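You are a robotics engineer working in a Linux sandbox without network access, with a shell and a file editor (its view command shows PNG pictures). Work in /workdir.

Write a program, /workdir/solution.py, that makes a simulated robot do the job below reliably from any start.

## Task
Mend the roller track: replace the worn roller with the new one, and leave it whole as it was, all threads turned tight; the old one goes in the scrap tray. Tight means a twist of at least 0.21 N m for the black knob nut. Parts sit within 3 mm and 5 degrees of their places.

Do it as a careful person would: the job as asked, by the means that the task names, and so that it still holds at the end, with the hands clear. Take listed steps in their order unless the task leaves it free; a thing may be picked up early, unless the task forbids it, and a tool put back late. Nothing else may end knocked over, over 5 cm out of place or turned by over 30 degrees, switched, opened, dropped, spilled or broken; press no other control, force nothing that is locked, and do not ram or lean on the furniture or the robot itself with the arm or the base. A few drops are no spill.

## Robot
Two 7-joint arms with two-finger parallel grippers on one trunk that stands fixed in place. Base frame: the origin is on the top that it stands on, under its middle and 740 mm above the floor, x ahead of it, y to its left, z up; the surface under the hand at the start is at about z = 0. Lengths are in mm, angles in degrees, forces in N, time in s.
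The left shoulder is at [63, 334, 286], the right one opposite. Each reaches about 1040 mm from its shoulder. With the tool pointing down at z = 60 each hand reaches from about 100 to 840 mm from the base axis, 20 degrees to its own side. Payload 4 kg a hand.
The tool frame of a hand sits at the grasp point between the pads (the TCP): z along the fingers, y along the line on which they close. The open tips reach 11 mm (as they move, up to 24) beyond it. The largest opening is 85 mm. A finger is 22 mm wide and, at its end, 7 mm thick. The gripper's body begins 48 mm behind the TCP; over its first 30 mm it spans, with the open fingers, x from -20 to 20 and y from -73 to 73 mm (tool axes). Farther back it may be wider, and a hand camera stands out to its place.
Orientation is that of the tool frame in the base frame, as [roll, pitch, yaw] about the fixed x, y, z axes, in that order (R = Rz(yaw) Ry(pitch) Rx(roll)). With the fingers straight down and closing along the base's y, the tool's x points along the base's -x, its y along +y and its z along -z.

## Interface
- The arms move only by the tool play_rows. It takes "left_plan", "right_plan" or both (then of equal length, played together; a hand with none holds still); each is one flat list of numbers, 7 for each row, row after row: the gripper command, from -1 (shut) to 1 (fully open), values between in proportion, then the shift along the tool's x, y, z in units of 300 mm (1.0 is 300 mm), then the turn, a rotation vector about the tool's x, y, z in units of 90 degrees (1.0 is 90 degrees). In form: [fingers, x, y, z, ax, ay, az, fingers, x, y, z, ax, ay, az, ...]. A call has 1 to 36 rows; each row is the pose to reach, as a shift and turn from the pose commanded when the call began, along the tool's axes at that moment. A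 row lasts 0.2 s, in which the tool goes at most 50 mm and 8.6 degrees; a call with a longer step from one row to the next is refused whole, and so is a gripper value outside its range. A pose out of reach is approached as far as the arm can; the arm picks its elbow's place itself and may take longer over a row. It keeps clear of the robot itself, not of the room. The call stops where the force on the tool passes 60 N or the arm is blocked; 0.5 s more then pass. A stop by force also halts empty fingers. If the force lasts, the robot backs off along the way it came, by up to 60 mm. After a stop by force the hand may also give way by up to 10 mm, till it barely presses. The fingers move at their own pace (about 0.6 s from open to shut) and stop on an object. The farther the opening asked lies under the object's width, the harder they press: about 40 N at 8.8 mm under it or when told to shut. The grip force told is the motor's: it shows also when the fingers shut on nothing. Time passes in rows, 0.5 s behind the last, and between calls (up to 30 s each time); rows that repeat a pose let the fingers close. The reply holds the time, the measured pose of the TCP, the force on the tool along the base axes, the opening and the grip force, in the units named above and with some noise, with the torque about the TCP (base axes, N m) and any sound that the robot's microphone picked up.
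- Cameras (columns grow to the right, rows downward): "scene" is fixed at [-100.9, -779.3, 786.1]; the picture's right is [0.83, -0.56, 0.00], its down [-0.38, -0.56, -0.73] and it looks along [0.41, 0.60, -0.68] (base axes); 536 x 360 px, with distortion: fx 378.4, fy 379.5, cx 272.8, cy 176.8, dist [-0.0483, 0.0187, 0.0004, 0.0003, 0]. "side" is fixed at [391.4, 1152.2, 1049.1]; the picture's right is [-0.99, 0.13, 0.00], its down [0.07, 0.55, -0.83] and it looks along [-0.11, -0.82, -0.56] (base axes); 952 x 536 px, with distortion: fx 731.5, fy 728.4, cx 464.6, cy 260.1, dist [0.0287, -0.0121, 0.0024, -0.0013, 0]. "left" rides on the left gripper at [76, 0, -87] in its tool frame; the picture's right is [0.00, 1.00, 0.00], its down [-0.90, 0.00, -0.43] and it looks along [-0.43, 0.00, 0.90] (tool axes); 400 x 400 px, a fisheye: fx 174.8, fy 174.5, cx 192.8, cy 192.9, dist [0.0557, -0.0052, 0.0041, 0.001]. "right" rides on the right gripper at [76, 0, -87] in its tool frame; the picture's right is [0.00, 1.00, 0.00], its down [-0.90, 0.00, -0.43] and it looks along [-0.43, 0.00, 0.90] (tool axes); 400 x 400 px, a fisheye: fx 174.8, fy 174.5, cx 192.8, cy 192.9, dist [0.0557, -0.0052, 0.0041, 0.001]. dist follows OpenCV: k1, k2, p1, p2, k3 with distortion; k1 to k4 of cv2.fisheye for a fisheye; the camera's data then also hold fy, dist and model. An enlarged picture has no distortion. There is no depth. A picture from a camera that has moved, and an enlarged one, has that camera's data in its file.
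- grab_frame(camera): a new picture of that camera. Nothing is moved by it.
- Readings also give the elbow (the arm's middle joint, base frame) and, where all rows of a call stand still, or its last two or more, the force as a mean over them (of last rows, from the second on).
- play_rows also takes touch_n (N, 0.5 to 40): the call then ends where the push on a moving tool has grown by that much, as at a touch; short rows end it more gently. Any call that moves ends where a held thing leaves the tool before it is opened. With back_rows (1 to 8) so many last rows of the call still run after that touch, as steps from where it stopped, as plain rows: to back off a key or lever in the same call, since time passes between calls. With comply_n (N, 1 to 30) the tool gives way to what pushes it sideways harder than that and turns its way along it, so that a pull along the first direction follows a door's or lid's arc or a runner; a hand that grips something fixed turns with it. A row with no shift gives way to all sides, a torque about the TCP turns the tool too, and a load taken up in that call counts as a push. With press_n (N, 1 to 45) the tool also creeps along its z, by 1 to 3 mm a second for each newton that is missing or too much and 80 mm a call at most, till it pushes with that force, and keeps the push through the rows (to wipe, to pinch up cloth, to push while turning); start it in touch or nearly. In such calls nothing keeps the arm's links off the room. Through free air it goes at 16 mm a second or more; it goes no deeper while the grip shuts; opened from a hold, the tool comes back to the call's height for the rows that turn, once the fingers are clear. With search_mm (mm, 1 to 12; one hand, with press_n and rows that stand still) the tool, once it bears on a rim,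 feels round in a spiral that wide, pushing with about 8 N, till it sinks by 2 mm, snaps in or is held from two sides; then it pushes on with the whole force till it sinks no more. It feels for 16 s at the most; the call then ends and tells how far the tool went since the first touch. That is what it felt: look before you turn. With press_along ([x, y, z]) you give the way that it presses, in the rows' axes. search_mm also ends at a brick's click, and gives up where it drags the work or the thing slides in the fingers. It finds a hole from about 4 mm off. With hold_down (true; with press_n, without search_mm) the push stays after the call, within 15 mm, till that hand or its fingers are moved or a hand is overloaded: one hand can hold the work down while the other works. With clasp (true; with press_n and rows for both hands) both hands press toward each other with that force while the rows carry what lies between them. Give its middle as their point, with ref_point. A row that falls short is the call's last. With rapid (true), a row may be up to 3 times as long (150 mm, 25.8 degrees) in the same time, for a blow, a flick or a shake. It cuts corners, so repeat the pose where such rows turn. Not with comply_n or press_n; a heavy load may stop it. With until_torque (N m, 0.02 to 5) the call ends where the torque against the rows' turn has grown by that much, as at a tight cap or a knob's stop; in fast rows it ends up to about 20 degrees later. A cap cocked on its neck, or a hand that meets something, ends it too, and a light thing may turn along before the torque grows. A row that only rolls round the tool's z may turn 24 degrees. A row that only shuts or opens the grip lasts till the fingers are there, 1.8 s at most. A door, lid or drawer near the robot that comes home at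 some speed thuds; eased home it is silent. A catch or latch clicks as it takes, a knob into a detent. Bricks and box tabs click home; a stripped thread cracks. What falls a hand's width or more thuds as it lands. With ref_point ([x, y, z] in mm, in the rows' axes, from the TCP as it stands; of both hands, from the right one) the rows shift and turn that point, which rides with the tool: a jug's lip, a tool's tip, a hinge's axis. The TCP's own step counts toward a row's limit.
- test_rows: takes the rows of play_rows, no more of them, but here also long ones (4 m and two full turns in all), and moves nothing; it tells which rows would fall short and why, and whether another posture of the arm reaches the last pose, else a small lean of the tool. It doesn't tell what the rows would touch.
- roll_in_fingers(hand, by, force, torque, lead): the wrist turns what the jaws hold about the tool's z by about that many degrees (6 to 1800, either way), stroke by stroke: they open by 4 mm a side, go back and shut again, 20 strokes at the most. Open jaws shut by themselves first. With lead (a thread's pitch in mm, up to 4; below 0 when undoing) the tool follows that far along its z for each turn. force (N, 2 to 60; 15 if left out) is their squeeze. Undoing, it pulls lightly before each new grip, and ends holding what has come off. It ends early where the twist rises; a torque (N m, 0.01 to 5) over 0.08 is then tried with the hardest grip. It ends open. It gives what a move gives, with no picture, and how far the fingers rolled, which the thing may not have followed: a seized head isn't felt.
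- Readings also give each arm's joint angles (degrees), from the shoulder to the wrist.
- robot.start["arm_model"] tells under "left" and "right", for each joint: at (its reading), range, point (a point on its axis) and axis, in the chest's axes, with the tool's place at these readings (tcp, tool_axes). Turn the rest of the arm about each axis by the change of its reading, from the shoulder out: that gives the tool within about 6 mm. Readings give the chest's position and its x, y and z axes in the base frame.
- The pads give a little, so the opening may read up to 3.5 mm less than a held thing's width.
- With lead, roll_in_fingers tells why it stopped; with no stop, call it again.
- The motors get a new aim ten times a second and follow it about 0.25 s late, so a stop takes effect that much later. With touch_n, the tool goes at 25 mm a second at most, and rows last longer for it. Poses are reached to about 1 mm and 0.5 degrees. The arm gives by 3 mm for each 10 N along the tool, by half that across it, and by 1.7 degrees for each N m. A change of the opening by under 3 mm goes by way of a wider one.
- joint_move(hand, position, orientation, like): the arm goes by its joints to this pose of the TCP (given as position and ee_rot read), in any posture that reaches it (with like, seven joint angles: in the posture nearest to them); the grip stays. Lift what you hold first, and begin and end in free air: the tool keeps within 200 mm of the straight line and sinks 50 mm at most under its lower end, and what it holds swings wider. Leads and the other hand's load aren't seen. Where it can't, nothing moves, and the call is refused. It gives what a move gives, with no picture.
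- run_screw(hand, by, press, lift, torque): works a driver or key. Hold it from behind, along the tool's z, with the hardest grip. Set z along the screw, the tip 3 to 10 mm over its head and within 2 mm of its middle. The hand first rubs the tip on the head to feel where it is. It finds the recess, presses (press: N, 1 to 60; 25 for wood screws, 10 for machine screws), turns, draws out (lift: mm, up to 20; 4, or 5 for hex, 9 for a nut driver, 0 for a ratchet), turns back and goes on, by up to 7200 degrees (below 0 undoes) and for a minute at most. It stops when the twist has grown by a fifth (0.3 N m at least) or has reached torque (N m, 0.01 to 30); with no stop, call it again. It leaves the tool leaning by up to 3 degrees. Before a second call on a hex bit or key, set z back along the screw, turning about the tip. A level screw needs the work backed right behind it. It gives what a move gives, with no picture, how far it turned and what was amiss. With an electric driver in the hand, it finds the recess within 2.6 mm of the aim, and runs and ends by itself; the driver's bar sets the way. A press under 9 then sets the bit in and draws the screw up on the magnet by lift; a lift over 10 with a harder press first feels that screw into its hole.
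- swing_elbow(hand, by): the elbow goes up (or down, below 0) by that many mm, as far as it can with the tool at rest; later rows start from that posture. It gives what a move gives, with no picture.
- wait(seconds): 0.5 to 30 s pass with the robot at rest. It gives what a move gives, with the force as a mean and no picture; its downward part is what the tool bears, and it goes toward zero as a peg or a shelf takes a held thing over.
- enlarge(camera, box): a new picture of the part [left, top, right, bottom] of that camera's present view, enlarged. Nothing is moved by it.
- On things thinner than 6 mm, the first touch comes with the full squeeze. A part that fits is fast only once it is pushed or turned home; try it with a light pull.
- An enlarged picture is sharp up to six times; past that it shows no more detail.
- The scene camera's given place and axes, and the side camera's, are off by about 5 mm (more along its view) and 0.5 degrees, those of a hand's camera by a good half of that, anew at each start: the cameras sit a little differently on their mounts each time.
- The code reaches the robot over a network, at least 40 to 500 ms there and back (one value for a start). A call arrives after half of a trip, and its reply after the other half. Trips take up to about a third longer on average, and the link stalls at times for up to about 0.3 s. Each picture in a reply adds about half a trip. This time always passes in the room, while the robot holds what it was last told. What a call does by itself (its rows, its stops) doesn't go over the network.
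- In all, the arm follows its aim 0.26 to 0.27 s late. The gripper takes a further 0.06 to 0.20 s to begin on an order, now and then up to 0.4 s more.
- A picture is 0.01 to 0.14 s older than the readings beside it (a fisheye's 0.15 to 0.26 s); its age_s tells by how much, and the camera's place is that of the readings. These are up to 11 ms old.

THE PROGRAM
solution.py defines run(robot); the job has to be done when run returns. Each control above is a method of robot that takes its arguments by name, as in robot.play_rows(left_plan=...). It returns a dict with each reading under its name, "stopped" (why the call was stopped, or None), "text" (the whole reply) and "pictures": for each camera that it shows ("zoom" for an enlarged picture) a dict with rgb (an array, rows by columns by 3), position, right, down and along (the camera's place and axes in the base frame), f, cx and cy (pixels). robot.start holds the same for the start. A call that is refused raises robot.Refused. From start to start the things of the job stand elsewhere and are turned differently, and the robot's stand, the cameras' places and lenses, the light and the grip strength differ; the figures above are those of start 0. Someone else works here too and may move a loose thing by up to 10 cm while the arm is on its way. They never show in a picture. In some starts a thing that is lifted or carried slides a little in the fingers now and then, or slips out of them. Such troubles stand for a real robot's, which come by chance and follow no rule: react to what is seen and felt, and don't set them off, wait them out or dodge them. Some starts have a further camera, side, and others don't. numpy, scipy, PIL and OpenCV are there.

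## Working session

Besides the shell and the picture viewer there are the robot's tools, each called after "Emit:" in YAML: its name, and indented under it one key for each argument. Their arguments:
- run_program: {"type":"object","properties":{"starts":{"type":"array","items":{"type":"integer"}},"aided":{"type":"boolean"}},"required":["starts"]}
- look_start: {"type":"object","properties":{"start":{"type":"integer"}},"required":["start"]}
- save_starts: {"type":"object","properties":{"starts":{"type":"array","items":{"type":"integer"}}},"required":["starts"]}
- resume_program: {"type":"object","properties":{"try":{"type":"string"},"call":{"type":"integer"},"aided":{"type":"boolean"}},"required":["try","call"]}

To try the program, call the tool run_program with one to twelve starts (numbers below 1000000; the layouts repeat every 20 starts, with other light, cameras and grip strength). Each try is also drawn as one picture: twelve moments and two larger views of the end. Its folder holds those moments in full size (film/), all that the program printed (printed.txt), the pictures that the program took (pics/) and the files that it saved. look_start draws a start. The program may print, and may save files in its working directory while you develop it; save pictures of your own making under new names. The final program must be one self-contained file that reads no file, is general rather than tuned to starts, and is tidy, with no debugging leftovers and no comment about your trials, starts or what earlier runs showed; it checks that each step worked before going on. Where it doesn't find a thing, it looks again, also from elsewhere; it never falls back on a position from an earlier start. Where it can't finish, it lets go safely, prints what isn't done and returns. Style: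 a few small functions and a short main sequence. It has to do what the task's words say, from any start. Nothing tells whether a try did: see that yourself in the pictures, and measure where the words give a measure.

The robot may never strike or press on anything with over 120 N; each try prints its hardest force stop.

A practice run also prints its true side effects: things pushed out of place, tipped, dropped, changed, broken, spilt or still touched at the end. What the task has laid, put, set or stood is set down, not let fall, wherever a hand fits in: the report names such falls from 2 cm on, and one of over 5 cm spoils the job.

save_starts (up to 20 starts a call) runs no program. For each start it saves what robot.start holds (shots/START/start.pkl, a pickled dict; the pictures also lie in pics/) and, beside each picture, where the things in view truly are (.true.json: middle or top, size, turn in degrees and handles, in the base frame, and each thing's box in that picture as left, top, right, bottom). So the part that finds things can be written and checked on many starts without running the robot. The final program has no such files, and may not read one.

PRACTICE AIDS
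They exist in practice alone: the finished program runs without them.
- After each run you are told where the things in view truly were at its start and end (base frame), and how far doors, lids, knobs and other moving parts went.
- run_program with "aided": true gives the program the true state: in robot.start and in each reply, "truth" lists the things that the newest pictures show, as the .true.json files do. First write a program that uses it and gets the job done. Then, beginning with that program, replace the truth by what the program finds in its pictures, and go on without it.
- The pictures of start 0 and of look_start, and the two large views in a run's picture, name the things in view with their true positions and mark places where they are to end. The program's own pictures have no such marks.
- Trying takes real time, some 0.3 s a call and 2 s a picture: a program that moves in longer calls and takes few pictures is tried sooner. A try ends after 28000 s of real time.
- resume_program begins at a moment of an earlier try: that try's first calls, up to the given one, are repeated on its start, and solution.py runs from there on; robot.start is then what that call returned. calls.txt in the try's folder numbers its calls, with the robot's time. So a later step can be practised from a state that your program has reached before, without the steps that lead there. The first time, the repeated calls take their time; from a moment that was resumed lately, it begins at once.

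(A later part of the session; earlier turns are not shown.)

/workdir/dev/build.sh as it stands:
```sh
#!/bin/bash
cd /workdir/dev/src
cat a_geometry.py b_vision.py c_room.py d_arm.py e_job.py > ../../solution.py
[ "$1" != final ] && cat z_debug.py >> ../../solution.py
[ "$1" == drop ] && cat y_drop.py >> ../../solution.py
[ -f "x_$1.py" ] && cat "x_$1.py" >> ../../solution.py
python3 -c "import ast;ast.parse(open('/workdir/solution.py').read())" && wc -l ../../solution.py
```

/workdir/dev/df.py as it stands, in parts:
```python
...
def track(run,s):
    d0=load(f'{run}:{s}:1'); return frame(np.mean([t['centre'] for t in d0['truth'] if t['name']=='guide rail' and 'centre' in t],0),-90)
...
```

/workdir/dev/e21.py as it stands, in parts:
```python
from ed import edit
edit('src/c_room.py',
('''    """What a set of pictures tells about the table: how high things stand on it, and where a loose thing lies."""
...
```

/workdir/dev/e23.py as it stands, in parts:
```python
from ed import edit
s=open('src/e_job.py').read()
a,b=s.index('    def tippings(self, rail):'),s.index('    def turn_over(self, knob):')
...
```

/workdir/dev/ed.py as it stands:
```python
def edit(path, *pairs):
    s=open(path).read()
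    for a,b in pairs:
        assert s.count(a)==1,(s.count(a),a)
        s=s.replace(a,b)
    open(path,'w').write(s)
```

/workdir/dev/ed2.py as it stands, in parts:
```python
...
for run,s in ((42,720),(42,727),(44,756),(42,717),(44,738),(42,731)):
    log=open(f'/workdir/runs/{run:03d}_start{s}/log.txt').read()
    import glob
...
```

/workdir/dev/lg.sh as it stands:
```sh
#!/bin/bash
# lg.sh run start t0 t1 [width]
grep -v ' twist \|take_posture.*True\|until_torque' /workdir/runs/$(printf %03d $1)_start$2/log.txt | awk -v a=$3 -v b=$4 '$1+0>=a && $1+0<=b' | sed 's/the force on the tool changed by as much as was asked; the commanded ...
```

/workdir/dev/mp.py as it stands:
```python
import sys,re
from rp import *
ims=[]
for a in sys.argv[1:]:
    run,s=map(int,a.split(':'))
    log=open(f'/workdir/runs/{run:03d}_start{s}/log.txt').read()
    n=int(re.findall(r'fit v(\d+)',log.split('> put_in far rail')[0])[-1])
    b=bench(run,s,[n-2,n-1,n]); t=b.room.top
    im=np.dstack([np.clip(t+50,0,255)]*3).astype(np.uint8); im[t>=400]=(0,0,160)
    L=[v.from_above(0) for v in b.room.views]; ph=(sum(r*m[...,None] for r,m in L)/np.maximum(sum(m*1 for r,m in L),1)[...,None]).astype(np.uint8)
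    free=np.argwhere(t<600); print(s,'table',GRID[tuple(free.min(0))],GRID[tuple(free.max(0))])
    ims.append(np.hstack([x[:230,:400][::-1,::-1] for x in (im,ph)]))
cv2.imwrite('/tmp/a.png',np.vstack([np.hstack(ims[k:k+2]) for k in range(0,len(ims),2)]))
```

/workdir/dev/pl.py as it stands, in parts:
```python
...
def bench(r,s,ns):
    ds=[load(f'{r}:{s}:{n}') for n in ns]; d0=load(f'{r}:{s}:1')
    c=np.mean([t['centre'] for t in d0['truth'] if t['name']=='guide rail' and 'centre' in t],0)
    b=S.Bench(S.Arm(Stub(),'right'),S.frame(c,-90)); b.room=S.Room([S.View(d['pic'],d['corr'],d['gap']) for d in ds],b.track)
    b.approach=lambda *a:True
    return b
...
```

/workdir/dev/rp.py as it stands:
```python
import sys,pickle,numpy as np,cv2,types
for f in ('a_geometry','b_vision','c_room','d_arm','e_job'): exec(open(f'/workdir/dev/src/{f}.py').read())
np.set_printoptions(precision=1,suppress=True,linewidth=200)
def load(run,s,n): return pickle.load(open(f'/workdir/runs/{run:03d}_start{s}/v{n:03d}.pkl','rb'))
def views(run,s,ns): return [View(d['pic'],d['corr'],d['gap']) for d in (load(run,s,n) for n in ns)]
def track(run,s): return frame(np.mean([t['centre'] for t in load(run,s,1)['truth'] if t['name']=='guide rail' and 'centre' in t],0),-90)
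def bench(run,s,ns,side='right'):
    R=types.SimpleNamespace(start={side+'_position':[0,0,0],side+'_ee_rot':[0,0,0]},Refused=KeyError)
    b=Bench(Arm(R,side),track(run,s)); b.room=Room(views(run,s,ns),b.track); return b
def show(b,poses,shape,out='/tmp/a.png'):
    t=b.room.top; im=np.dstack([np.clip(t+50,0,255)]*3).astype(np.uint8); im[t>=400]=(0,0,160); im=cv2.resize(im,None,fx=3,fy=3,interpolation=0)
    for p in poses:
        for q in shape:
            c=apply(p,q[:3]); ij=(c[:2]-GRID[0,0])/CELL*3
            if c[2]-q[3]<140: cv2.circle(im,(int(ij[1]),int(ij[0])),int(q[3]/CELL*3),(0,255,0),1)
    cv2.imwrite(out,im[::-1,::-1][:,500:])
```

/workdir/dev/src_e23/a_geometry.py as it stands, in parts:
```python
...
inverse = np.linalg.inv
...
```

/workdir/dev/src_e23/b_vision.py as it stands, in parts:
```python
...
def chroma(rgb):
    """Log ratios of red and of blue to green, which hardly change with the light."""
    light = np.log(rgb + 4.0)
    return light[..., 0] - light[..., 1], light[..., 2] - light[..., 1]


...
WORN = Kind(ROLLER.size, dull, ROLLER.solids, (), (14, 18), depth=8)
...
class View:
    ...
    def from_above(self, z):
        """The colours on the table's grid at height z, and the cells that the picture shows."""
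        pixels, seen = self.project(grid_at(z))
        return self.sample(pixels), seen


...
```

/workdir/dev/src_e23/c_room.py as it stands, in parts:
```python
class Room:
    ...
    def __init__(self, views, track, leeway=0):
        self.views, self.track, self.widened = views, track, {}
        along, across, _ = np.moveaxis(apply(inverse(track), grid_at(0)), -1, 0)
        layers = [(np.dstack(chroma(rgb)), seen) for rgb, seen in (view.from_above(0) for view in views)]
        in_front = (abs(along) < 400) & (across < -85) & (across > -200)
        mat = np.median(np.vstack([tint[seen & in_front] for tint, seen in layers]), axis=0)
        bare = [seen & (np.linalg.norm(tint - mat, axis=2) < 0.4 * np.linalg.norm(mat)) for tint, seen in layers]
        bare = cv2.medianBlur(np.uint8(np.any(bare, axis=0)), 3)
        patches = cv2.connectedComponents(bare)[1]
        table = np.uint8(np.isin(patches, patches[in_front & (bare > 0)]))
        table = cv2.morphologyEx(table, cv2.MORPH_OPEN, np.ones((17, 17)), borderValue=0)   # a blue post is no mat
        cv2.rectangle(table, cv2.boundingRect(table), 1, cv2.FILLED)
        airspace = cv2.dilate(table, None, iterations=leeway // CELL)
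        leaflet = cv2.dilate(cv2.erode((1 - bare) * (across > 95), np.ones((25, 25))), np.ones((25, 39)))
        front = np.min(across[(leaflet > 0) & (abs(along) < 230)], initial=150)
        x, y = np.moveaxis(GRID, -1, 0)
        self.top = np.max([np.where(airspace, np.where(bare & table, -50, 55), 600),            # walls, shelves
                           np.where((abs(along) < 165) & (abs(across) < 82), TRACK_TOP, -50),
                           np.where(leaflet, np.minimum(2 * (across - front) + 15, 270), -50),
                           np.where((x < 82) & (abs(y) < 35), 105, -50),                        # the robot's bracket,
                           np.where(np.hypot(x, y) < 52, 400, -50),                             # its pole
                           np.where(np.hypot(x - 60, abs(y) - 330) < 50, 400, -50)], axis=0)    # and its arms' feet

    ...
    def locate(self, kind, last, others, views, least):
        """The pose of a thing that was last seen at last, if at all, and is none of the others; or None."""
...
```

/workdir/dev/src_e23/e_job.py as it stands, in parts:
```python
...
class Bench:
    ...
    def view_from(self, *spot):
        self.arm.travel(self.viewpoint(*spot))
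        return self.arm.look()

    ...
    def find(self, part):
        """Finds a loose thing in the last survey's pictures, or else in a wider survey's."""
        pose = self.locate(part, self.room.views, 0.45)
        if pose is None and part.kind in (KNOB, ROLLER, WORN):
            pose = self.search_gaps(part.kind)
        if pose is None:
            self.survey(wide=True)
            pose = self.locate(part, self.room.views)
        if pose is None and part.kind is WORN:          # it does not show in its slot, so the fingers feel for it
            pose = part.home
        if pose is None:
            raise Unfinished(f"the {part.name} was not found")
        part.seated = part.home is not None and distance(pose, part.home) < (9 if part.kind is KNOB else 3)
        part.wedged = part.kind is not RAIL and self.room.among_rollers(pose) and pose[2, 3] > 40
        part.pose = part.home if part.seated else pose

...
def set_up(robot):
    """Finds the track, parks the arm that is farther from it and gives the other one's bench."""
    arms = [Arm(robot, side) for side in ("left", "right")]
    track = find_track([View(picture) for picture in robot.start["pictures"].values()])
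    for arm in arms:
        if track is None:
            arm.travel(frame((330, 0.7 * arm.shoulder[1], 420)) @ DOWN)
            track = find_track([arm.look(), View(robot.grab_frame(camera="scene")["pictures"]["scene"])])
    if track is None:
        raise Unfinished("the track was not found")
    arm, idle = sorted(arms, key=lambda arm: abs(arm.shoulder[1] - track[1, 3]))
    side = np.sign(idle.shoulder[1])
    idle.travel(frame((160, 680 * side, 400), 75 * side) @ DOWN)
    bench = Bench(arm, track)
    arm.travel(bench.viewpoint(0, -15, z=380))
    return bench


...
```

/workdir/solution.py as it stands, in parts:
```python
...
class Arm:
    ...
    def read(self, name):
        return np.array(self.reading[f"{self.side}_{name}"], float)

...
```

View /tmp/a.png

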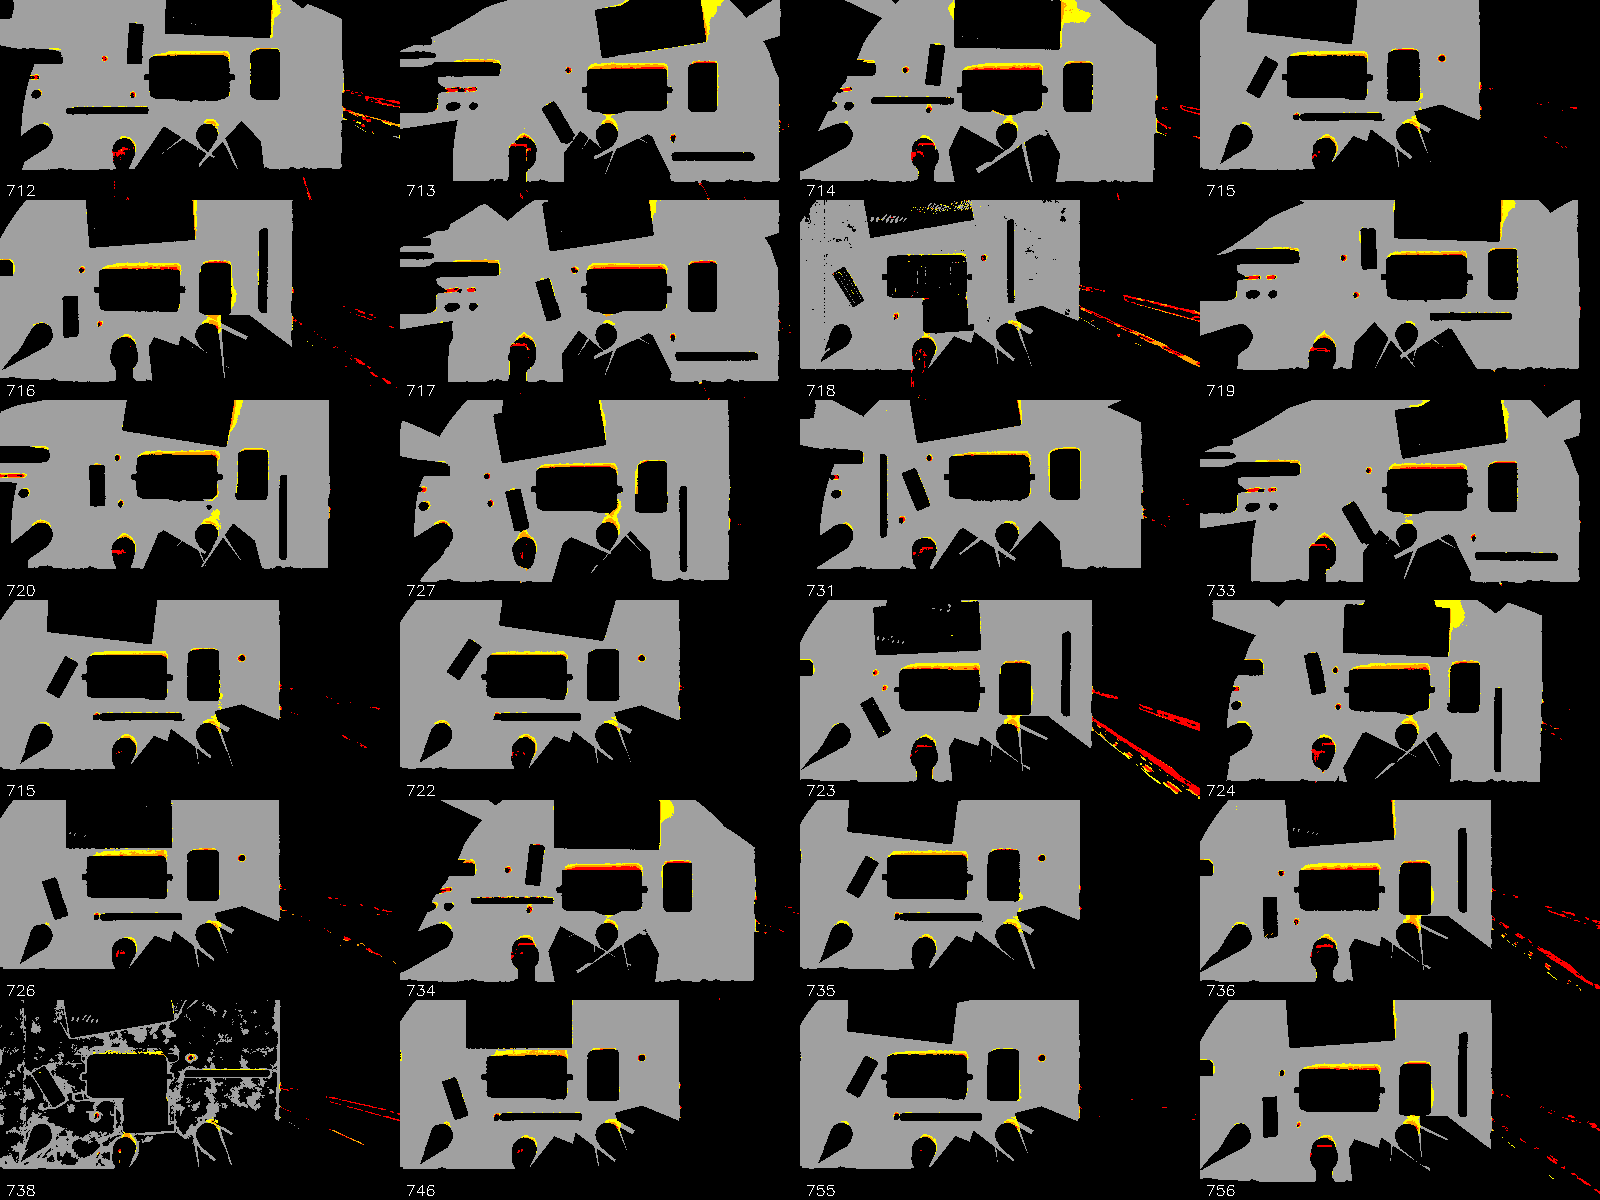

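```bash
cd /workdir/dev; ./lg.sh 48 739 940 1080 210 | grep -v unreachable; python3 mp.py 42:718 44:738 48:758 42:715
```

```text
 943.6 fit v080 rail guess [ 135.8 -597.1 8. -89.7 0. 0. ] -> [ 136.6 -599.3 8. -89.4 0. 0. ] sup 0.59 ('TRUE', [136.0, -599.0, 9.0], -90.0, 90) 
 943.6 locate rail 11 fits -> [ 136.6 -599.3 8. -89.4 0. 0. ] ('TRUE', [136.0, -599.0, 9.0], -90.0, 90)
 943.6 > put_in near rail 
 956.5 choose near rail pick [ 136.6 -605. 29.9 -89.4 25. -0. ] place [ 222.1 -415.4 76. -89.8 25. -0. ] target [ 222.1 -409.7 54. -89.8 0. 0. ]
 959.4 fit v081 rail guess [ 136.6 -599.3 8. -89.4 0. 0. ] -> [ 136.5 -597.2 8. -89.5 0. 0. ] sup 0.43 ('TRUE', [136.0, -599.0, 9.0], -90.0, 90) 
 959.4 locate rail 11 fits -> [ 136.5 -597.2 8. -89.5 0. 0. ] ('TRUE', [136.0, -599.0, 9.0], -90.0, 90)
 967.1 f 19 ['touch_n'] [ 136.4 -603. 27.8 -89.6 25. -0.1] lag [0.2 0.1 2.1] F [0.2, 0.1, 0.2] Tz -0.02 gap 28.6 0.0 J [-81 43 -2 114 -4 48 -7] 
 968.4 > roll_over near rail 
 979.1 f 8 ['touch_n'] [ 137.4 -601.6 36.2 -89.6 25. -0.1] lag [-0.8 -1.3 0.7] F [-0.5, -0.1, 0.2] Tz 0.01 gap 28.4 0.1 J [-81 41 -2 114 -4 50 -8] 
 983.4 f 12 ['touch_n'] [ 171. -602.3 27.2 -110.3 13.9 -57.6] lag [-0.8 -0.4 0.5] F [-0.9, 0.0, 0.2] Tz -0.01 gap 16.0 45.9 J [-41 65 15 88 8 83 -53] 
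 988.0 !! Trouble: the near rail lay on its side.
 988.0 > recover 
 990.5 > survey {'wide': False}
1001.8 fit v084 rail guess [ 136.5 -597.2 8. -89.5 0. 0. ] -> [ 155.3 -600.3 8. -89.3 0. 0. ] sup 0.62 ('TRUE', [156.0, -601.0, 8.0], -89.0, 180) 
1001.8 locate rail 11 fits -> [ 155.3 -600.3 8. -89.3 0. 0. ] ('TRUE', [156.0, -601.0, 8.0], -89.0, 180)
1001.8 > put_in near rail 
1011.0 choose near rail pick [ 155.4 -606. 29.9 -89.3 25. -0. ] place [ 222.1 -415.4 76. -89.8 25. -0. ] target [ 222.1 -409.7 54. -89.8 0. 0. ]
1013.8 fit v085 rail guess [ 155.3 -600.3 8. -89.3 0. 0. ] -> [ 156.2 -600.2 8. -89.4 0. 0. ] sup 1.00 ('TRUE', [156.0, -601.0, 8.0], -89.0, 180) 
1013.8 locate rail 1 fits -> [ 156.2 -600.2 8. -89.4 0. 0. ] ('TRUE', [156.0, -601.0, 8.0], -89.0, 180)
1019.6 f 19 ['touch_n'] [ 156.6 -605.4 30.2 -89.2 24.9 -0.1] lag [-0.3 -0.5 -0.3] F [0.8, 0.6, 0.0] Tz -0.01 gap 27.8 0.1 J [-79 43 -4 112 -4 49 -10] 
1020.6 fit v086 rail guess [ 156.2 -600.2 8. -89.4 0. 0. ] -> [ 156.9 -600.4 8.7 -89.1 -0.1 -0. ] sup 1.00 ('TRUE', [157.0, -601.0, 8.0], -89.0, 180) 
1025.4 f 19 ['touch_n'] [ 157.1 -606.7 121.9 -89.2 24.8 -0.1] lag [-0.8 0.8 0. ] F [0.5, 0.2, -0.9] Tz -0.04 gap 18.0 45.9 J [-79 31 -3 109 -4 64 -11] 
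1025.4 route 9 top 122
1028.1 fit v087 rail guess [ 220.6 -409.6 101.8 -89.8 0. -0.2] -> [ 220.7 -409.5 101.4 -89.7 0.2 -0.2] sup 0.95 ('TRUE', [221.0, -410.0, 101.0], -90.0, 180) 
1032.6 f 18 ['touch_n'] [ 222.8 -415.7 91.7 -89.9 25. -0.2] lag [ -0.7 0.3 -20.7] F [-0.6, 0.5, 1.1] Tz 0.01 gap 18.0 46.1 J [-64 25 -14 137 -16 39 -26] stopped in row 12 (right hand): the force on the tool cha
1036.2 f 3 ['press_n', 'press_along', 'search_mm'] [ 222.5 -415.5 76.8 -90. 24.8 -0. ] lag [ 0.3 -0.2 14.9] F [-0.2, -0.2, 1.6] Tz -0.05 gap 18.0 45.8 J [-64 28 -13 138 -16 35 -25] stopped in row 3 (right hand)
1036.2 lower True
1038.6 deliver sunk -0.8
1038.6 fit v088 rail guess [ 222.1 -409.7 54. -89.8 0. 0. ] -> [ 222.8 -409.9 54. -89.9 0. 0. ] sup 0.98 ('TRUE', [222.0, -411.0, 54.0], -90.0, 180) 
1038.6 > survey {'wide': False}
1049.4 fit v091 knob guess [364. -80. 7.5 90.2 0. 0. ] -> [363.6 -78.5 7.5 90.2 0. 0. ] sup 0.78 ('TRUE', [364.0, -79.0, 8.0], -111.0, 0) 
1049.4 locate knob 1 fits -> [363.6 -78.5 7.5 90.2 0. 0. ] ('TRUE', [364.0, -79.0, 8.0], -111.0, 0)
1049.4 > screw_on far knob 
1052.7 choose far knob pick [363.6 -78.5 26. 0.2 0. -0. ] place [ 358.1 -409.2 94. 0.2 0. -0. ] target [ 358.1 -409.2 75.5 0.2 0. 0. ]
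1055.5 fit v092 knob guess [363.6 -78.5 7.5 90.2 0. 0. ] -> [364.1 -78.5 7.5 90.2 0. 0. ] sup 1.00 ('TRUE', [364.0, -79.0, 8.0], -111.0, 0) 
1055.5 locate knob 1 fits -> [364.1 -78.5 7.5 90.2 0. 0. ] ('TRUE', [364.0, -79.0, 8.0], -111.0, 0)
1061.3 f 19 ['touch_n'] [364.6 -77.4 26.1 0. 0.1 0.1] lag [-0.5 -1.1 -0.1] F [0.2, 0.0, -0.2] Tz -0.02 gap 38.1 0.0 J [ 41 38 2 116 -3 26 -36] 
1066.9 f 19 ['touch_n'] [364.5 -78.7 118.3 0. 0. 0.1] lag [-0.4 0.2 0.2] F [0.1, 0.1, 0.4] Tz -0.02 gap 25.9 45.9 J [ 42 26 3 112 -2 42 -37] 
1066.9 route 14 top 118
1070.5 fit v093 knob guess [ 357.8 -410.3 101. -0. 0.1 0.1] -> [ 356.7 -409.9 101.5 -0. 0.1 0.1] sup 0.59 ('TRUE', [357.0, -410.0, 102.0], -113.0, 1) 
1074.2 f 10 ['touch_n'] [ 357.3 -409.1 100.8 -0. 0. 0.1] lag [ 0.8 -0.1 -11.8] F [0.6, -0.9, 0.1] Tz -0.01 gap 25.9 45.0 J [-10 20 7 129 -5 31 20] stopped in row 8 (right hand): the force on the tool changed by
718 table [ -76. -616.] [740. 604.]
738 table [ -72. -620.] [740. 604.]
758 table [ -80. -596.] [ 736. 1096.]
715 table [ -76. -620.] [736. 612.]
```

View /tmp/a.png

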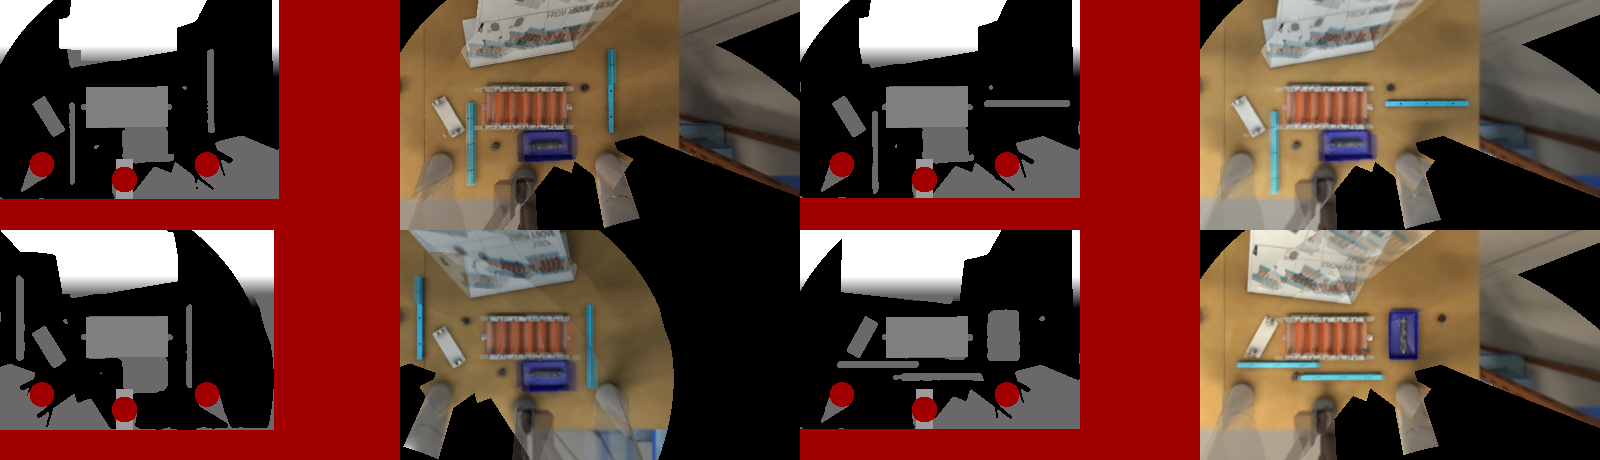

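```bash
cd /workdir/dev; ./lg.sh 48 758 600 3000 190 | grep 'choose\|!!\|locate\|roll_over\|survey\|fit v' | head -70
```

```text
 606.9 > survey {'wide': True}
 652.6 fit v052 rail guess [ 256. -260. 8. 180. 0. 0.] -> [ 256.1 -261. 8. -179.7 0. 0. ] sup 0.86 ('TRUE', [256.0, -261.0, 8.0], -180.0, 0) 
 652.6 locate rail 1 fits -> [ 256.1 -261. 8. -179.7 0. 0. ] ('TRUE', [256.0, -261.0, 8.0], -180.0, 0)
 660.1 choose far rail pick [ 259.6 -261. 29.5 0.3 15. -0. ] place [172. 499.5 29.5 90. 15. -0. ] target [172. 496. 8. -90. 0. 0.]
 663.1 fit v053 rail guess [ 256.1 -261. 8. -179.7 0. 0. ] -> [ 255.9 -260.7 8. 180. 0. 0. ] sup 1.00 ('TRUE', [256.0, -261.0, 8.0], -180.0, 0) 
 663.1 locate rail 1 fits -> [ 255.9 -260.7 8. 180. 0. 0. ] ('TRUE', [256.0, -261.0, 8.0], -180.0, 0)
 670.9 fit v054 rail guess [ 255.9 -260.7 8. 180. 0. 0. ] -> [ 255.5 -261.1 8.8 -180. 0. 0. ] sup 0.97 ('TRUE', [256.0, -261.0, 8.0], -180.0, 0) 
 676.0 !! Trouble: hook moves it.
 676.0 choose far rail pick [ 259.4 -260.7 121.5 -0. 15. -0. ] place [172. 499.5 29.5 90. 15. -0. ] target [172. 496. 8. -90. 0. 0.]
 697.3 > survey {'wide': True}
 741.3 fit v061 rail guess [172. 496. 8. -90. 0. 0.] -> [171.4 494.3 8. -90.2 0. 0. ] sup 0.76 ('TRUE', [172.0, 495.0, 8.0], -90.0, 0) 
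 741.3 locate rail 1 fits -> [171.4 494.3 8. -90.2 0. 0. ] ('TRUE', [172.0, 495.0, 8.0], -90.0, 0)
 748.0 choose far rail pick [171.4 497.8 29.5 89.8 15. -0. ] place [ 16. 583.5 29.5 90. 15. -0. ] target [ 16. 580. 8. -90. 0. 0.]
 751.1 fit v062 rail guess [171.4 494.3 8. -90.2 0. 0. ] -> [171.2 494.2 8. -90.2 0. 0. ] sup 1.00 ('TRUE', [172.0, 495.0, 8.0], -90.0, 0) 
 751.1 locate rail 1 fits -> [171.2 494.2 8. -90.2 0. 0. ] ('TRUE', [172.0, 495.0, 8.0], -90.0, 0)
 751.1 > roll_over far rail 
 771.4 !! hook tipped far rail ('TRUE', [189.0, 493.0, 9.0], -90.0, 90)
 774.6 > survey {'wide': False}
 787.5 fit v066 rail guess [171.2 494.2 8. -90.2 0. 0. ] -> [184.5 501.1 8. -90. 0. 0. ] sup 0.27 ('TRUE', [189.0, 493.0, 9.0], -90.0, 90) 
 787.5 locate rail 11 fits -> None None
 787.5 > survey {'wide': True}
 835.7 fit v073 rail guess [171.2 494.2 8. -90.2 0. 0. ] -> [189.1 493.2 8. -89.8 0. 0. ] sup 0.62 ('TRUE', [189.0, 493.0, 9.0], -90.0, 90) 
 835.7 locate rail 11 fits -> [189.1 493.2 8. -89.8 0. 0. ] ('TRUE', [189.0, 493.0, 9.0], -90.0, 90)
 846.5 choose far rail pick [189. 496.7 29.5 90.2 15. -0. ] place [ 252.3 -260.1 29.5 -180.1 15. -0. ] target [ 255.8 -260.1 8. -0.1 0. 0. ]
 849.6 fit v074 rail guess [189.1 493.2 8. -89.8 0. 0. ] -> [189.7 490.9 8. -90.2 0. 0. ] sup 0.43 ('TRUE', [189.0, 493.0, 9.0], -90.0, 90) 
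 849.6 locate rail 11 fits -> [189.7 490.9 8. -90.2 0. 0. ] ('TRUE', [189.0, 493.0, 9.0], -90.0, 90)
 886.4 !! hook put back far rail
 886.4 > survey {'wide': False}
 900.3 fit v077 rail guess [ 255.8 -260.1 8. -0.1 0. 0. ] -> [ 253.4 -259.4 8. 0.2 0. 0. ] sup 0.74 ('TRUE', [254.0, -259.0, 9.0], 0.0, 90) 
 900.3 locate rail 1 fits -> [ 253.4 -259.4 8. 0.2 0. 0. ] ('TRUE', [254.0, -259.0, 9.0], 0.0, 90)
 905.6 choose far rail pick [ 253.4 -259.4 27.5 0.2 0. -0. ] place [358.1 -10. 73.5 -90. 0. -0. ] target [358.1 -10. 54. -90. 0. 0. ]
 908.7 fit v078 rail guess [ 253.4 -259.4 8. 0.2 0. 0. ] -> [ 253. -258.9 8. 0.1 0. 0. ] sup 0.60 ('TRUE', [254.0, -259.0, 9.0], 0.0, 90) 
 908.7 locate rail 9 fits -> [ 253. -258.9 8. 0.1 0. 0. ] ('TRUE', [254.0, -259.0, 9.0], 0.0, 90)
 918.1 > roll_over far rail 
 932.5 !! Trouble: the far rail lay on its side.
 932.5 choose far rail pick [ 253. -258.9 119.5 0.1 0. -0. ] place [172. 724. 27.5 90. 0. -0. ] target [172. 724. 8. 90. 0. 0.]
 954.4 > survey {'wide': False}
 968.7 fit v081 rail guess [172. 724. 8. 90. 0. 0.] -> [170.3 726.1 8. 90.9 0. 0. ] sup 0.62 ('TRUE', [172.0, 725.0, 9.0], 90.0, 90) 
 968.7 locate rail 11 fits -> [170.3 726.1 8. 90.9 0. 0. ] ('TRUE', [172.0, 725.0, 9.0], 90.0, 90)
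 979.8 choose far rail pick [170.3 726.1 27.5 90.9 0. -0. ] place [358.1 -10. 73.5 -90. 0. -0. ] target [358.1 -10. 54. -90. 0. 0. ]
 982.9 fit v082 rail guess [170.3 726.1 8. 90.9 0. 0. ] -> [171.5 724.7 8. 90. 0. 0. ] sup 0.60 ('TRUE', [172.0, 725.0, 9.0], 90.0, 90) 
 982.9 locate rail 11 fits -> [171.5 724.7 8. 90. 0. 0. ] ('TRUE', [172.0, 725.0, 9.0], 90.0, 90)
 992.4 > roll_over far rail 
1006.2 !! Trouble: the far rail lay on its side.
1006.2 choose far rail pick [171.5 724.7 119.5 90. 0. -0. ] place [112. 964. 27.5 90. 0. -0. ] target [112. 964. 8. 90. 0. 0.]
1021.8 > survey {'wide': True}
1067.6 fit v089 rail guess [112. 964. 8. 90. 0. 0.] -> [109.5 965.7 8. 91.1 0. 0. ] sup 0.49 ('TRUE', [111.0, 965.0, 9.0], 90.0, 90) 
1067.6 locate rail 11 fits -> [109.5 965.7 8. 91.1 0. 0. ] ('TRUE', [111.0, 965.0, 9.0], 90.0, 90)
1076.6 choose far rail pick [109.5 965.7 27.5 91.1 0. -0. ] place [358.1 -10. 73.5 -90. 0. -0. ] target [358.1 -10. 54. -90. 0. 0. ]
1079.6 fit v090 rail guess [109.5 965.7 8. 91.1 0. 0. ] -> [111.4 964.4 8. 89.9 0. 0. ] sup 0.60 ('TRUE', [111.0, 965.0, 9.0], 90.0, 90) 
1079.6 locate rail 11 fits -> [111.4 964.4 8. 89.9 0. 0. ] ('TRUE', [111.0, 965.0, 9.0], 90.0, 90)
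1088.7 > roll_over far rail 
1102.7 !! Trouble: the far rail lay on its side.
1102.7 choose far rail pick [111.4 964.4 119.5 89.9 0. -0. ] place [ 16. 580. 27.5 90. 0. -0. ] target [ 16. 580. 8. 90. 0. 0.]
1118.9 > survey {'wide': True}
1164.9 fit v097 rail guess [ 16. 580. 8. 90. 0. 0.] -> [ 13.4 581.7 8. 91.3 0. 0. ] sup 0.27 ('TRUE', [16.0, 581.0, 9.0], 90.0, 90) 
1164.9 locate rail 11 fits -> None None
1164.9 > survey {'wide': True}
1210.5 fit v104 rail guess [ 16. 580. 8. 90. 0. 0.] -> [ 12.8 581.6 8. 91.1 0. 0. ] sup 0.27 ('TRUE', [16.0, 581.0, 9.0], 90.0, 90) 
1210.5 locate rail 11 fits -> None None
1210.5 !! Trouble: the far rail was not found.
1215.5 > survey {'wide': True}
1258.5 fit v111 rail guess [ 16. 580. 8. 90. 0. 0.] -> [ 12.6 581.6 8. 91.1 0. 0. ] sup 0.27 ('TRUE', [16.0, 581.0, 9.0], 90.0, 90) 
1258.5 locate rail 11 fits -> None None
1258.5 > survey {'wide': True}
1304.1 fit v118 rail guess [ 16. 580. 8. 90. 0. 0.] -> [ 13.2 581.6 8. 91.1 0. 0. ] sup 0.27 ('TRUE', [16.0, 581.0, 9.0], 90.0, 90) 
1304.1 locate rail 11 fits -> None None
1304.1 !! Trouble: the far rail was not found.
1309.5 > survey {'wide': True}
1352.2 fit v125 rail guess [ 16. 580. 8. 90. 0. 0.] -> [ 14.6 581.2 8. 90.5 0. 0. ] sup 0.24 ('TRUE', [16.0, 581.0, 9.0], 90.0, 90) 
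```

```bash
cd /workdir/dev; cat > e24.py <<'E'
from ed import edit
edit('src/c_room.py',
("""        layers = [(np.dstack(chroma(rgb)), seen) for rgb, seen in (view.from_above(0) for view in views)]
""","""        looks = [view.from_above(0) for view in views]
        layers = [(np.dstack(chroma(rgb)), seen) for rgb, seen in looks]
"""),
("""        patches = cv2.connectedComponents(bare)[1]
""","""        light = np.max([rgb[..., 1] * seen for rgb, seen in looks], axis=0)
        lit = light > 0.4 * np.median(light[bare > 0])          # small black things take on the mat's tint
        patches = cv2.connectedComponents(bare)[1]
"""),
("""np.where(bare & table, -50, 55), 600),            # walls""","""np.where(bare & table & lit, -50, 55), 600),      # walls"""))
edit('src/e_job.py',
('''"""Finds a loose thing in the last survey's pictures, or else in a wider survey's."""''',
 '''"""Finds a loose thing in the last survey's pictures, else in a wider survey's or from over its last place."""'''),
("""        if pose is None and part.kind is WORN: ""","""        if pose is None and part.pose is not None:
            pose = self.locate(part, [self.view_from(*(inverse(self.track) @ part.pose)[:2, 3])])
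        if pose is None and part.kind is WORN: """),
('''"""Finds the track, parks the arm that is farther from it and gives the other one's bench."""''',
 '''"""Finds the track and parks one arm. Gives the other's bench: the right one's, unless the track is well left."""'''),
("""    arm, idle = sorted(arms, key=lambda arm: abs(arm.shoulder[1] - track[1, 3]))
""","""    arm, idle = arms if track[1, 3] > 40 else arms[::-1]
"""))
E
python3 e24.py; ./build.sh debug; awk 'length>120' src/[a-e]_*.py; cat mockall.sh; cat mock.py | head -80
```

```text
1191 ../../solution.py
cd /workdir/dev
(OMP_NUM_THREADS=1 python3 mock.py 0 1 2 3 4 5 6 7 8 9 > /tmp/mA.txt 2>&1 &  OMP_NUM_THREADS=1 python3 mock.py 10 11 12 13 14 15 16 17 18 19 > /tmp/mB.txt 2>&1; wait); cat /tmp/mA.txt /tmp/mB.txt | grep -v '^END' | grep -v '^ *$' | cut -c1-160 | uniq -f1
"""A crude kinematic stand-in for the robot: only for catching Python errors and looking at plans."""
import sys,os,importlib.util,itertools; sys.path.insert(0,'/workdir/dev')
import numpy as np,cv2
from cam import load; from tr import truth
spec=importlib.util.spec_from_file_location('sol','/workdir/solution.py'); S=importlib.util.module_from_spec(spec); sys.modules['sol']=S; spec.loader.exec_module(S)
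from scipy.spatial.transform import Rotation as Rot
class Refused(Exception): pass
class Mock:
    Refused=Refused
    def __init__(s,k):
        s.start=d=load(k); s.t=0; s.calls=0
        s.P={n:S.frame(d[n+'_position'],*d[n+'_ee_rot'][::-1]) for n in ('left','right')}
        s.cmd=dict(s.P); s.gap={'left':85,'right':85}; s.held=None; s.tz=0
        s.mount={n:S.inverse(s.P[n])@S.View(d['pictures'][n]).pose for n in s.P}
        T=truth(k); s.obj=[]; c=np.mean([t['centre'] for t in T if t['name']=='black knob nut'],0); s.c=c
        add=lambda name,solid,col,pose,w=0:s.obj.append(dict(name=name,solid=solid,col=col,pose=pose,w=w,turn=0))
        add('frame',S.box(320,154,20),(120,120,125),S.frame((c[0],c[1],10),-90))
        for y in (-68,68):
            add('wall',S.box(320,18,20)+(0,0,6),(150,150,150),S.frame((c[0]+y,c[1],30),-90))
            add('rail',S.RAIL.solids[0],(190,160,50),S.frame((c[0]+y,c[1],54),-90),18)
            add('knob',np.vstack([S.ring(28)+(0,0,7.5),S.ring(26)+(0,0,0)]),(45,45,48),S.frame((c[0]+y,c[1],69.5),-90),27); s.obj[-1]['home']=s.obj[-1]['pose']
        add('mat',S.box(880,2000,0),(75,120,148),S.frame((325,c[1]+390,-0.01))); s.obj[-1]['low']=2
        add('other',S.box(250,400,30),(150,110,80),S.frame((280,c[1]+700,15)))
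        for y in S.SLOTS: add('roller',S.ROLLER.solids[0],(80,72,66) if y==-75 else (50,85,175),S.frame((c[0],c[1]+y,36)),28)
        for t in T:
            if t['name']=='roller' and t['centre'][2]<32:
                add('roller',S.ROLLER.solids[0],(50,85,175),S.frame(t['centre'],t['yaw']+90),28); add('rest',S.box(160,60,8),(170,170,175),S.frame((*t['centre'][:2],4),t['yaw']+90))
            if t['name']=='leaflet': add('leaflet',np.array([(x,y,z) for x in(-210,210) for y,z in((-96,0),(96,0),(40,265))],float),(220,220,215),S.frame((*t['centre'][:2],0),t['yaw']))
        tr=[t for t in T if t['name']=='scrap tray'] or [dict(centre=(c[0]+10,c[1]-300),yaw=-90)]
        add('tray',S.box(180,110,4),(170,50,50),S.frame((*tr[0]['centre'][:2],33),tr[0]['yaw']+90)); s.obj[-1]['low']=1
    def read(s,stopped=None):
        r=dict(stopped=stopped,text='',time_s=s.t); s.calls+=1
        for n in s.P:
            r.update({n+'_position':s.P[n][:3,3].tolist(),n+'_ee_rot':Rot.from_matrix(s.P[n][:3,:3]).as_euler('xyz',degrees=True).tolist(),n+'_finger_gap':s.gap[n],n+'_contact_force':[0,0,0],n+'_ft_torque':[0,0,s.tz],n+'_joint angles':[np.degrees(np.arctan2(s.P[n][1,3]+330,s.P[n][0,3]-60))]*7})
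        return r
    def near(s,tool):
        L=[o for o in s.obj if o['name']=='leaflet' and abs(o['pose'][1,3]-s.c[1])<300][0]['pose']
        pts=np.c_[S.apply(tool,S.HAND[:,:3]),S.HAND[:,3]]
        if s.held: pts=np.vstack([pts,np.c_[S.apply(tool@s.rel,s.held['solid']),np.zeros(len(s.held['solid']))]])
        q=S.apply(S.inverse(L),pts[:,:3])-(0,-96.5,0); u=np.array([136.5,265])/298
        t=np.clip(q[:,1:]@u,0,298); d=np.sqrt(((q[:,1:]-t[:,None]*u)**2).sum(1)+np.maximum(abs(q[:,0])-210,0)**2)-pts[:,3]
        s.best=min(getattr(s,'best',(999,)),(round(d.min()),int(d.argmin()),round(s.t),s.held['name'] if s.held else '',tool[:3,3].round().tolist()))
        if s.held: s.high=max(getattr(s,'high',0),round((tool@s.rel)[2,3]))
    def wait(s,seconds): s.t+=seconds+.3; return s.read()
    def joint_move(s,hand,position,orientation,like): s.P[hand]=s.cmd[hand]=S.frame(position,*orientation[::-1]); s.t+=8; return s.read()
    def test_rows(s,**k): assert len(list(k.values())[0])<=36*7; return dict(text='every row is in reach')
    def play_rows(s,left_plan=None,right_plan=None,touch_n=None,until_torque=None,press_n=None,**k):
        n='left' if left_plan else 'right'; rows=np.reshape(left_plan or right_plan,(-1,7)); assert len(rows)<=36
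        base=s.cmd[n]; last=np.eye(4); s.t+=.8
        for r in rows:
            M=S.motion(np.r_[r[1:4]*300,r[4:]*90]); d=S.vector_of(S.inverse(last)@M); last=M; s.t+=.2
            roll=np.abs(d[:5]).max()<1e-2
            if np.linalg.norm(d[:3])>50 or np.linalg.norm(d[3:])>(24 if roll else 8.6): raise Refused(str(d))
            new=base@M; dyaw=S.wrap(S.yaw_of(new)-S.yaw_of(s.cmd[n])); s.cmd[n]=s.P[n]=new; g=(r[0]+1)*42.5
            if g>10: 
                if s.held and s.held['name']=='knob' and S.distance(s.held['pose'],s.held['home'])<14 and s.held['turn']>=2160: s.held['turn']=2159; s.held['pose']=S.raised(s.held['home'],6)
                s.held=None; s.gap[n]=g; s.tz=0
            elif not s.held:
                tip=S.apply(new,(0,0,19)); o=[o for o in s.obj if o['w'] and (abs(S.apply(S.inverse(o['pose']),tip))<np.ptp(o['solid'],axis=0)/2+4).all()]
                if o: s.held=o[0]; s.rel=S.inverse(new)@o[0]['pose']
                s.gap[n]=o[0]['w'] if o else 0
            s.near(new)
            h=s.held
            if h and h['name']=='knob' and h['turn']<2160:
                h['turn']+=dyaw; h['pose']=S.raised(h['home'],h['turn']/360); s.tz=max(0,-h['turn']*.01) if dyaw<=0 else 0
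                s.P[n]=S.raised(new,(h['pose']-new@s.rel)[2,3]*.8)
                if until_torque and s.tz>until_torque: s.cmd[n]=s.P[n]; return s.read('torque')
            elif h: h['pose']=new@s.rel
        h=s.held
        if touch_n and h and s.cmd[n][2,3]<base[2,3]-10:
            s.cmd[n]=s.P[n]=S.raised(s.P[n],5); h['pose']=S.raised(h['pose'],5); return s.read('touch')
        return s.read()
    def grab_frame(s,camera):
        cam=s.P[camera]@s.mount[camera]; pic=dict(s.start['pictures'][camera],position=cam[:3,3],right=cam[:3,0],down=cam[:3,1],along=cam[:3,2]); v=S.View(pic)
        im=np.zeros((1600,1600,3),np.uint8); im[:]=(110,110,110)
        for o in sorted(s.obj,key=lambda o:-o['low'] if o.get('low') else o['pose'][2,3]):
            rays=S.apply(o['pose'],o['solid'])-v.pose[:3,3]; cs=o['solid'][cv2.convexHull((rays[:,:2]/np.maximum(-rays[:,2:],1)).astype(np.float32),returnPoints=False).ravel()]
            pts=np.vstack([np.linspace(a,b,30) for a,b in zip(cs,np.roll(cs,-1,0))]); px,_=v.project(S.apply(o['pose'],pts))
            cv2.fillPoly(im,[(px*64+24).astype(np.int32)],o['col'],8,4)
            for h in {'rail':S.RAIL.holes,'knob':S.KNOB.holes}.get(o['name'],()):
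```

```bash
cd /workdir/dev; time bash mockall.sh
```

```text
===== 0
time 1166 calls 272 real 10 leaflet (40, 13, 439, 'rail', [277.0, -475.0, 122.0]) highest 100
===== 1
time 1185 calls 284 real 10 leaflet (57, 6, 825, '', [364.0, -476.0, 26.0]) highest 100
===== 2
time 1017 calls 241 real 9 leaflet (60, 6, 486, 'roller', [303.0, -310.0, 30.0]) highest 100
===== 3
time 1030 calls 241 real 9 leaflet (37, 0, 431, 'rail', [366.0, -284.0, 23.0]) highest 100
===== 4
time 1187 calls 284 real 9 leaflet (31, 13, 453, 'rail', [254.0, -487.0, 122.0]) highest 100
===== 5
time 1176 calls 278 real 10 leaflet (94, 6, 827, '', [364.0, -524.0, 26.0]) highest 100
===== 6
time 1016 calls 240 real 10 leaflet (33, 6, 223, 'knob', [358.0, -10.0, 88.0]) highest 100
===== 7
time 1179 calls 278 real 11 leaflet (40, 7, 400, 'knob', [292.0, 148.0, 21.0]) highest 100
===== 8
time 1179 calls 278 real 11 leaflet (51, 0, 1, '', [538.0, -17.0, 320.0]) highest 100
===== 9
time 1186 calls 283 real 11 leaflet (46, 6, 330, 'knob', [308.0, -410.0, 88.0]) highest 100
===== 10
time 1159 calls 272 real 10 leaflet (45, 13, 501, 'rail', [355.0, -410.0, 120.0]) highest 100
===== 11
time 1190 calls 284 real 10 leaflet (46, 6, 829, '', [352.0, -20.0, 26.0]) highest 100
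===== 12
time 1185 calls 284 real 10 leaflet (55, 6, 641, 'roller', [389.0, -124.0, 117.0]) highest 100
===== 13
time 1187 calls 284 real 11 leaflet (18, 17, 515, 'rail', [305.0, -161.0, 120.0]) highest 100
===== 14
time 1182 calls 282 real 9 leaflet (28, 17, 508, 'rail', [305.0, -109.0, 122.0]) highest 100
===== 15
time 1017 calls 241 real 9 leaflet (48, 4, 423, 'rail', [417.0, -212.0, 25.0]) highest 100
===== 16
time 1022 calls 240 real 10 leaflet (34, 13, 606, 'rail', [271.0, 42.0, 120.0]) highest 100
===== 17
time 1186 calls 284 real 11 leaflet (51, 6, 826, '', [304.0, -176.0, 26.0]) highest 100
===== 18
time 1014 calls 239 real 11 leaflet (65, 13, 408, 'rail', [362.0, -305.0, 120.0]) highest 100
===== 19
time 1172 calls 277 real 12 leaflet (56, 49, 639, 'roller', [371.0, -263.0, 115.0]) highest 100
real	1m42.607s
user	3m16.232s
sys	0m2.587s
```

```bash
cd /workdir/dev; cat > t5.py <<'E'
from rp import *
import glob,re
ims=[]
for run,s in [(48,739),(42,713),(42,714),(42,717),(42,718),(42,727),(44,734),(44,736),(44,738),(44,746),(44,756),(42,720)]:
    log=open(f'/workdir/runs/{run:03d}_start{s}/log.txt').read()
    n=int(re.findall(r'fit v(\d+)',log.split('> take_off far rail')[1])[0])
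    b=bench(run,s,[n-3,n-2,n-1]); t=b.room.top
    im=np.dstack([np.clip(t+50,0,255)]*3).astype(np.uint8); im[t>=400]=(0,0,160)
    im=im[:200,:400][::-1,::-1].copy(); cv2.putText(im,str(s),(5,195),0,0.5,(255,255,255)); ims.append(im)
cv2.imwrite('/tmp/a.png',np.vstack([np.hstack(ims[k:k+4]) for k in range(0,12,4)]))
E
python3 t5.py; ./build.sh final; awk 'length>120' ../solution.py; grep -n 'open(\|pickle\|truth\|DEV' ../solution.py; python3 -m pyflakes ../solution.py 2>&1 | head; cp ../solution.py sol_e24_final.py
```

```text
1105 ../../solution.py
python3.13: No module named pyflakes
```

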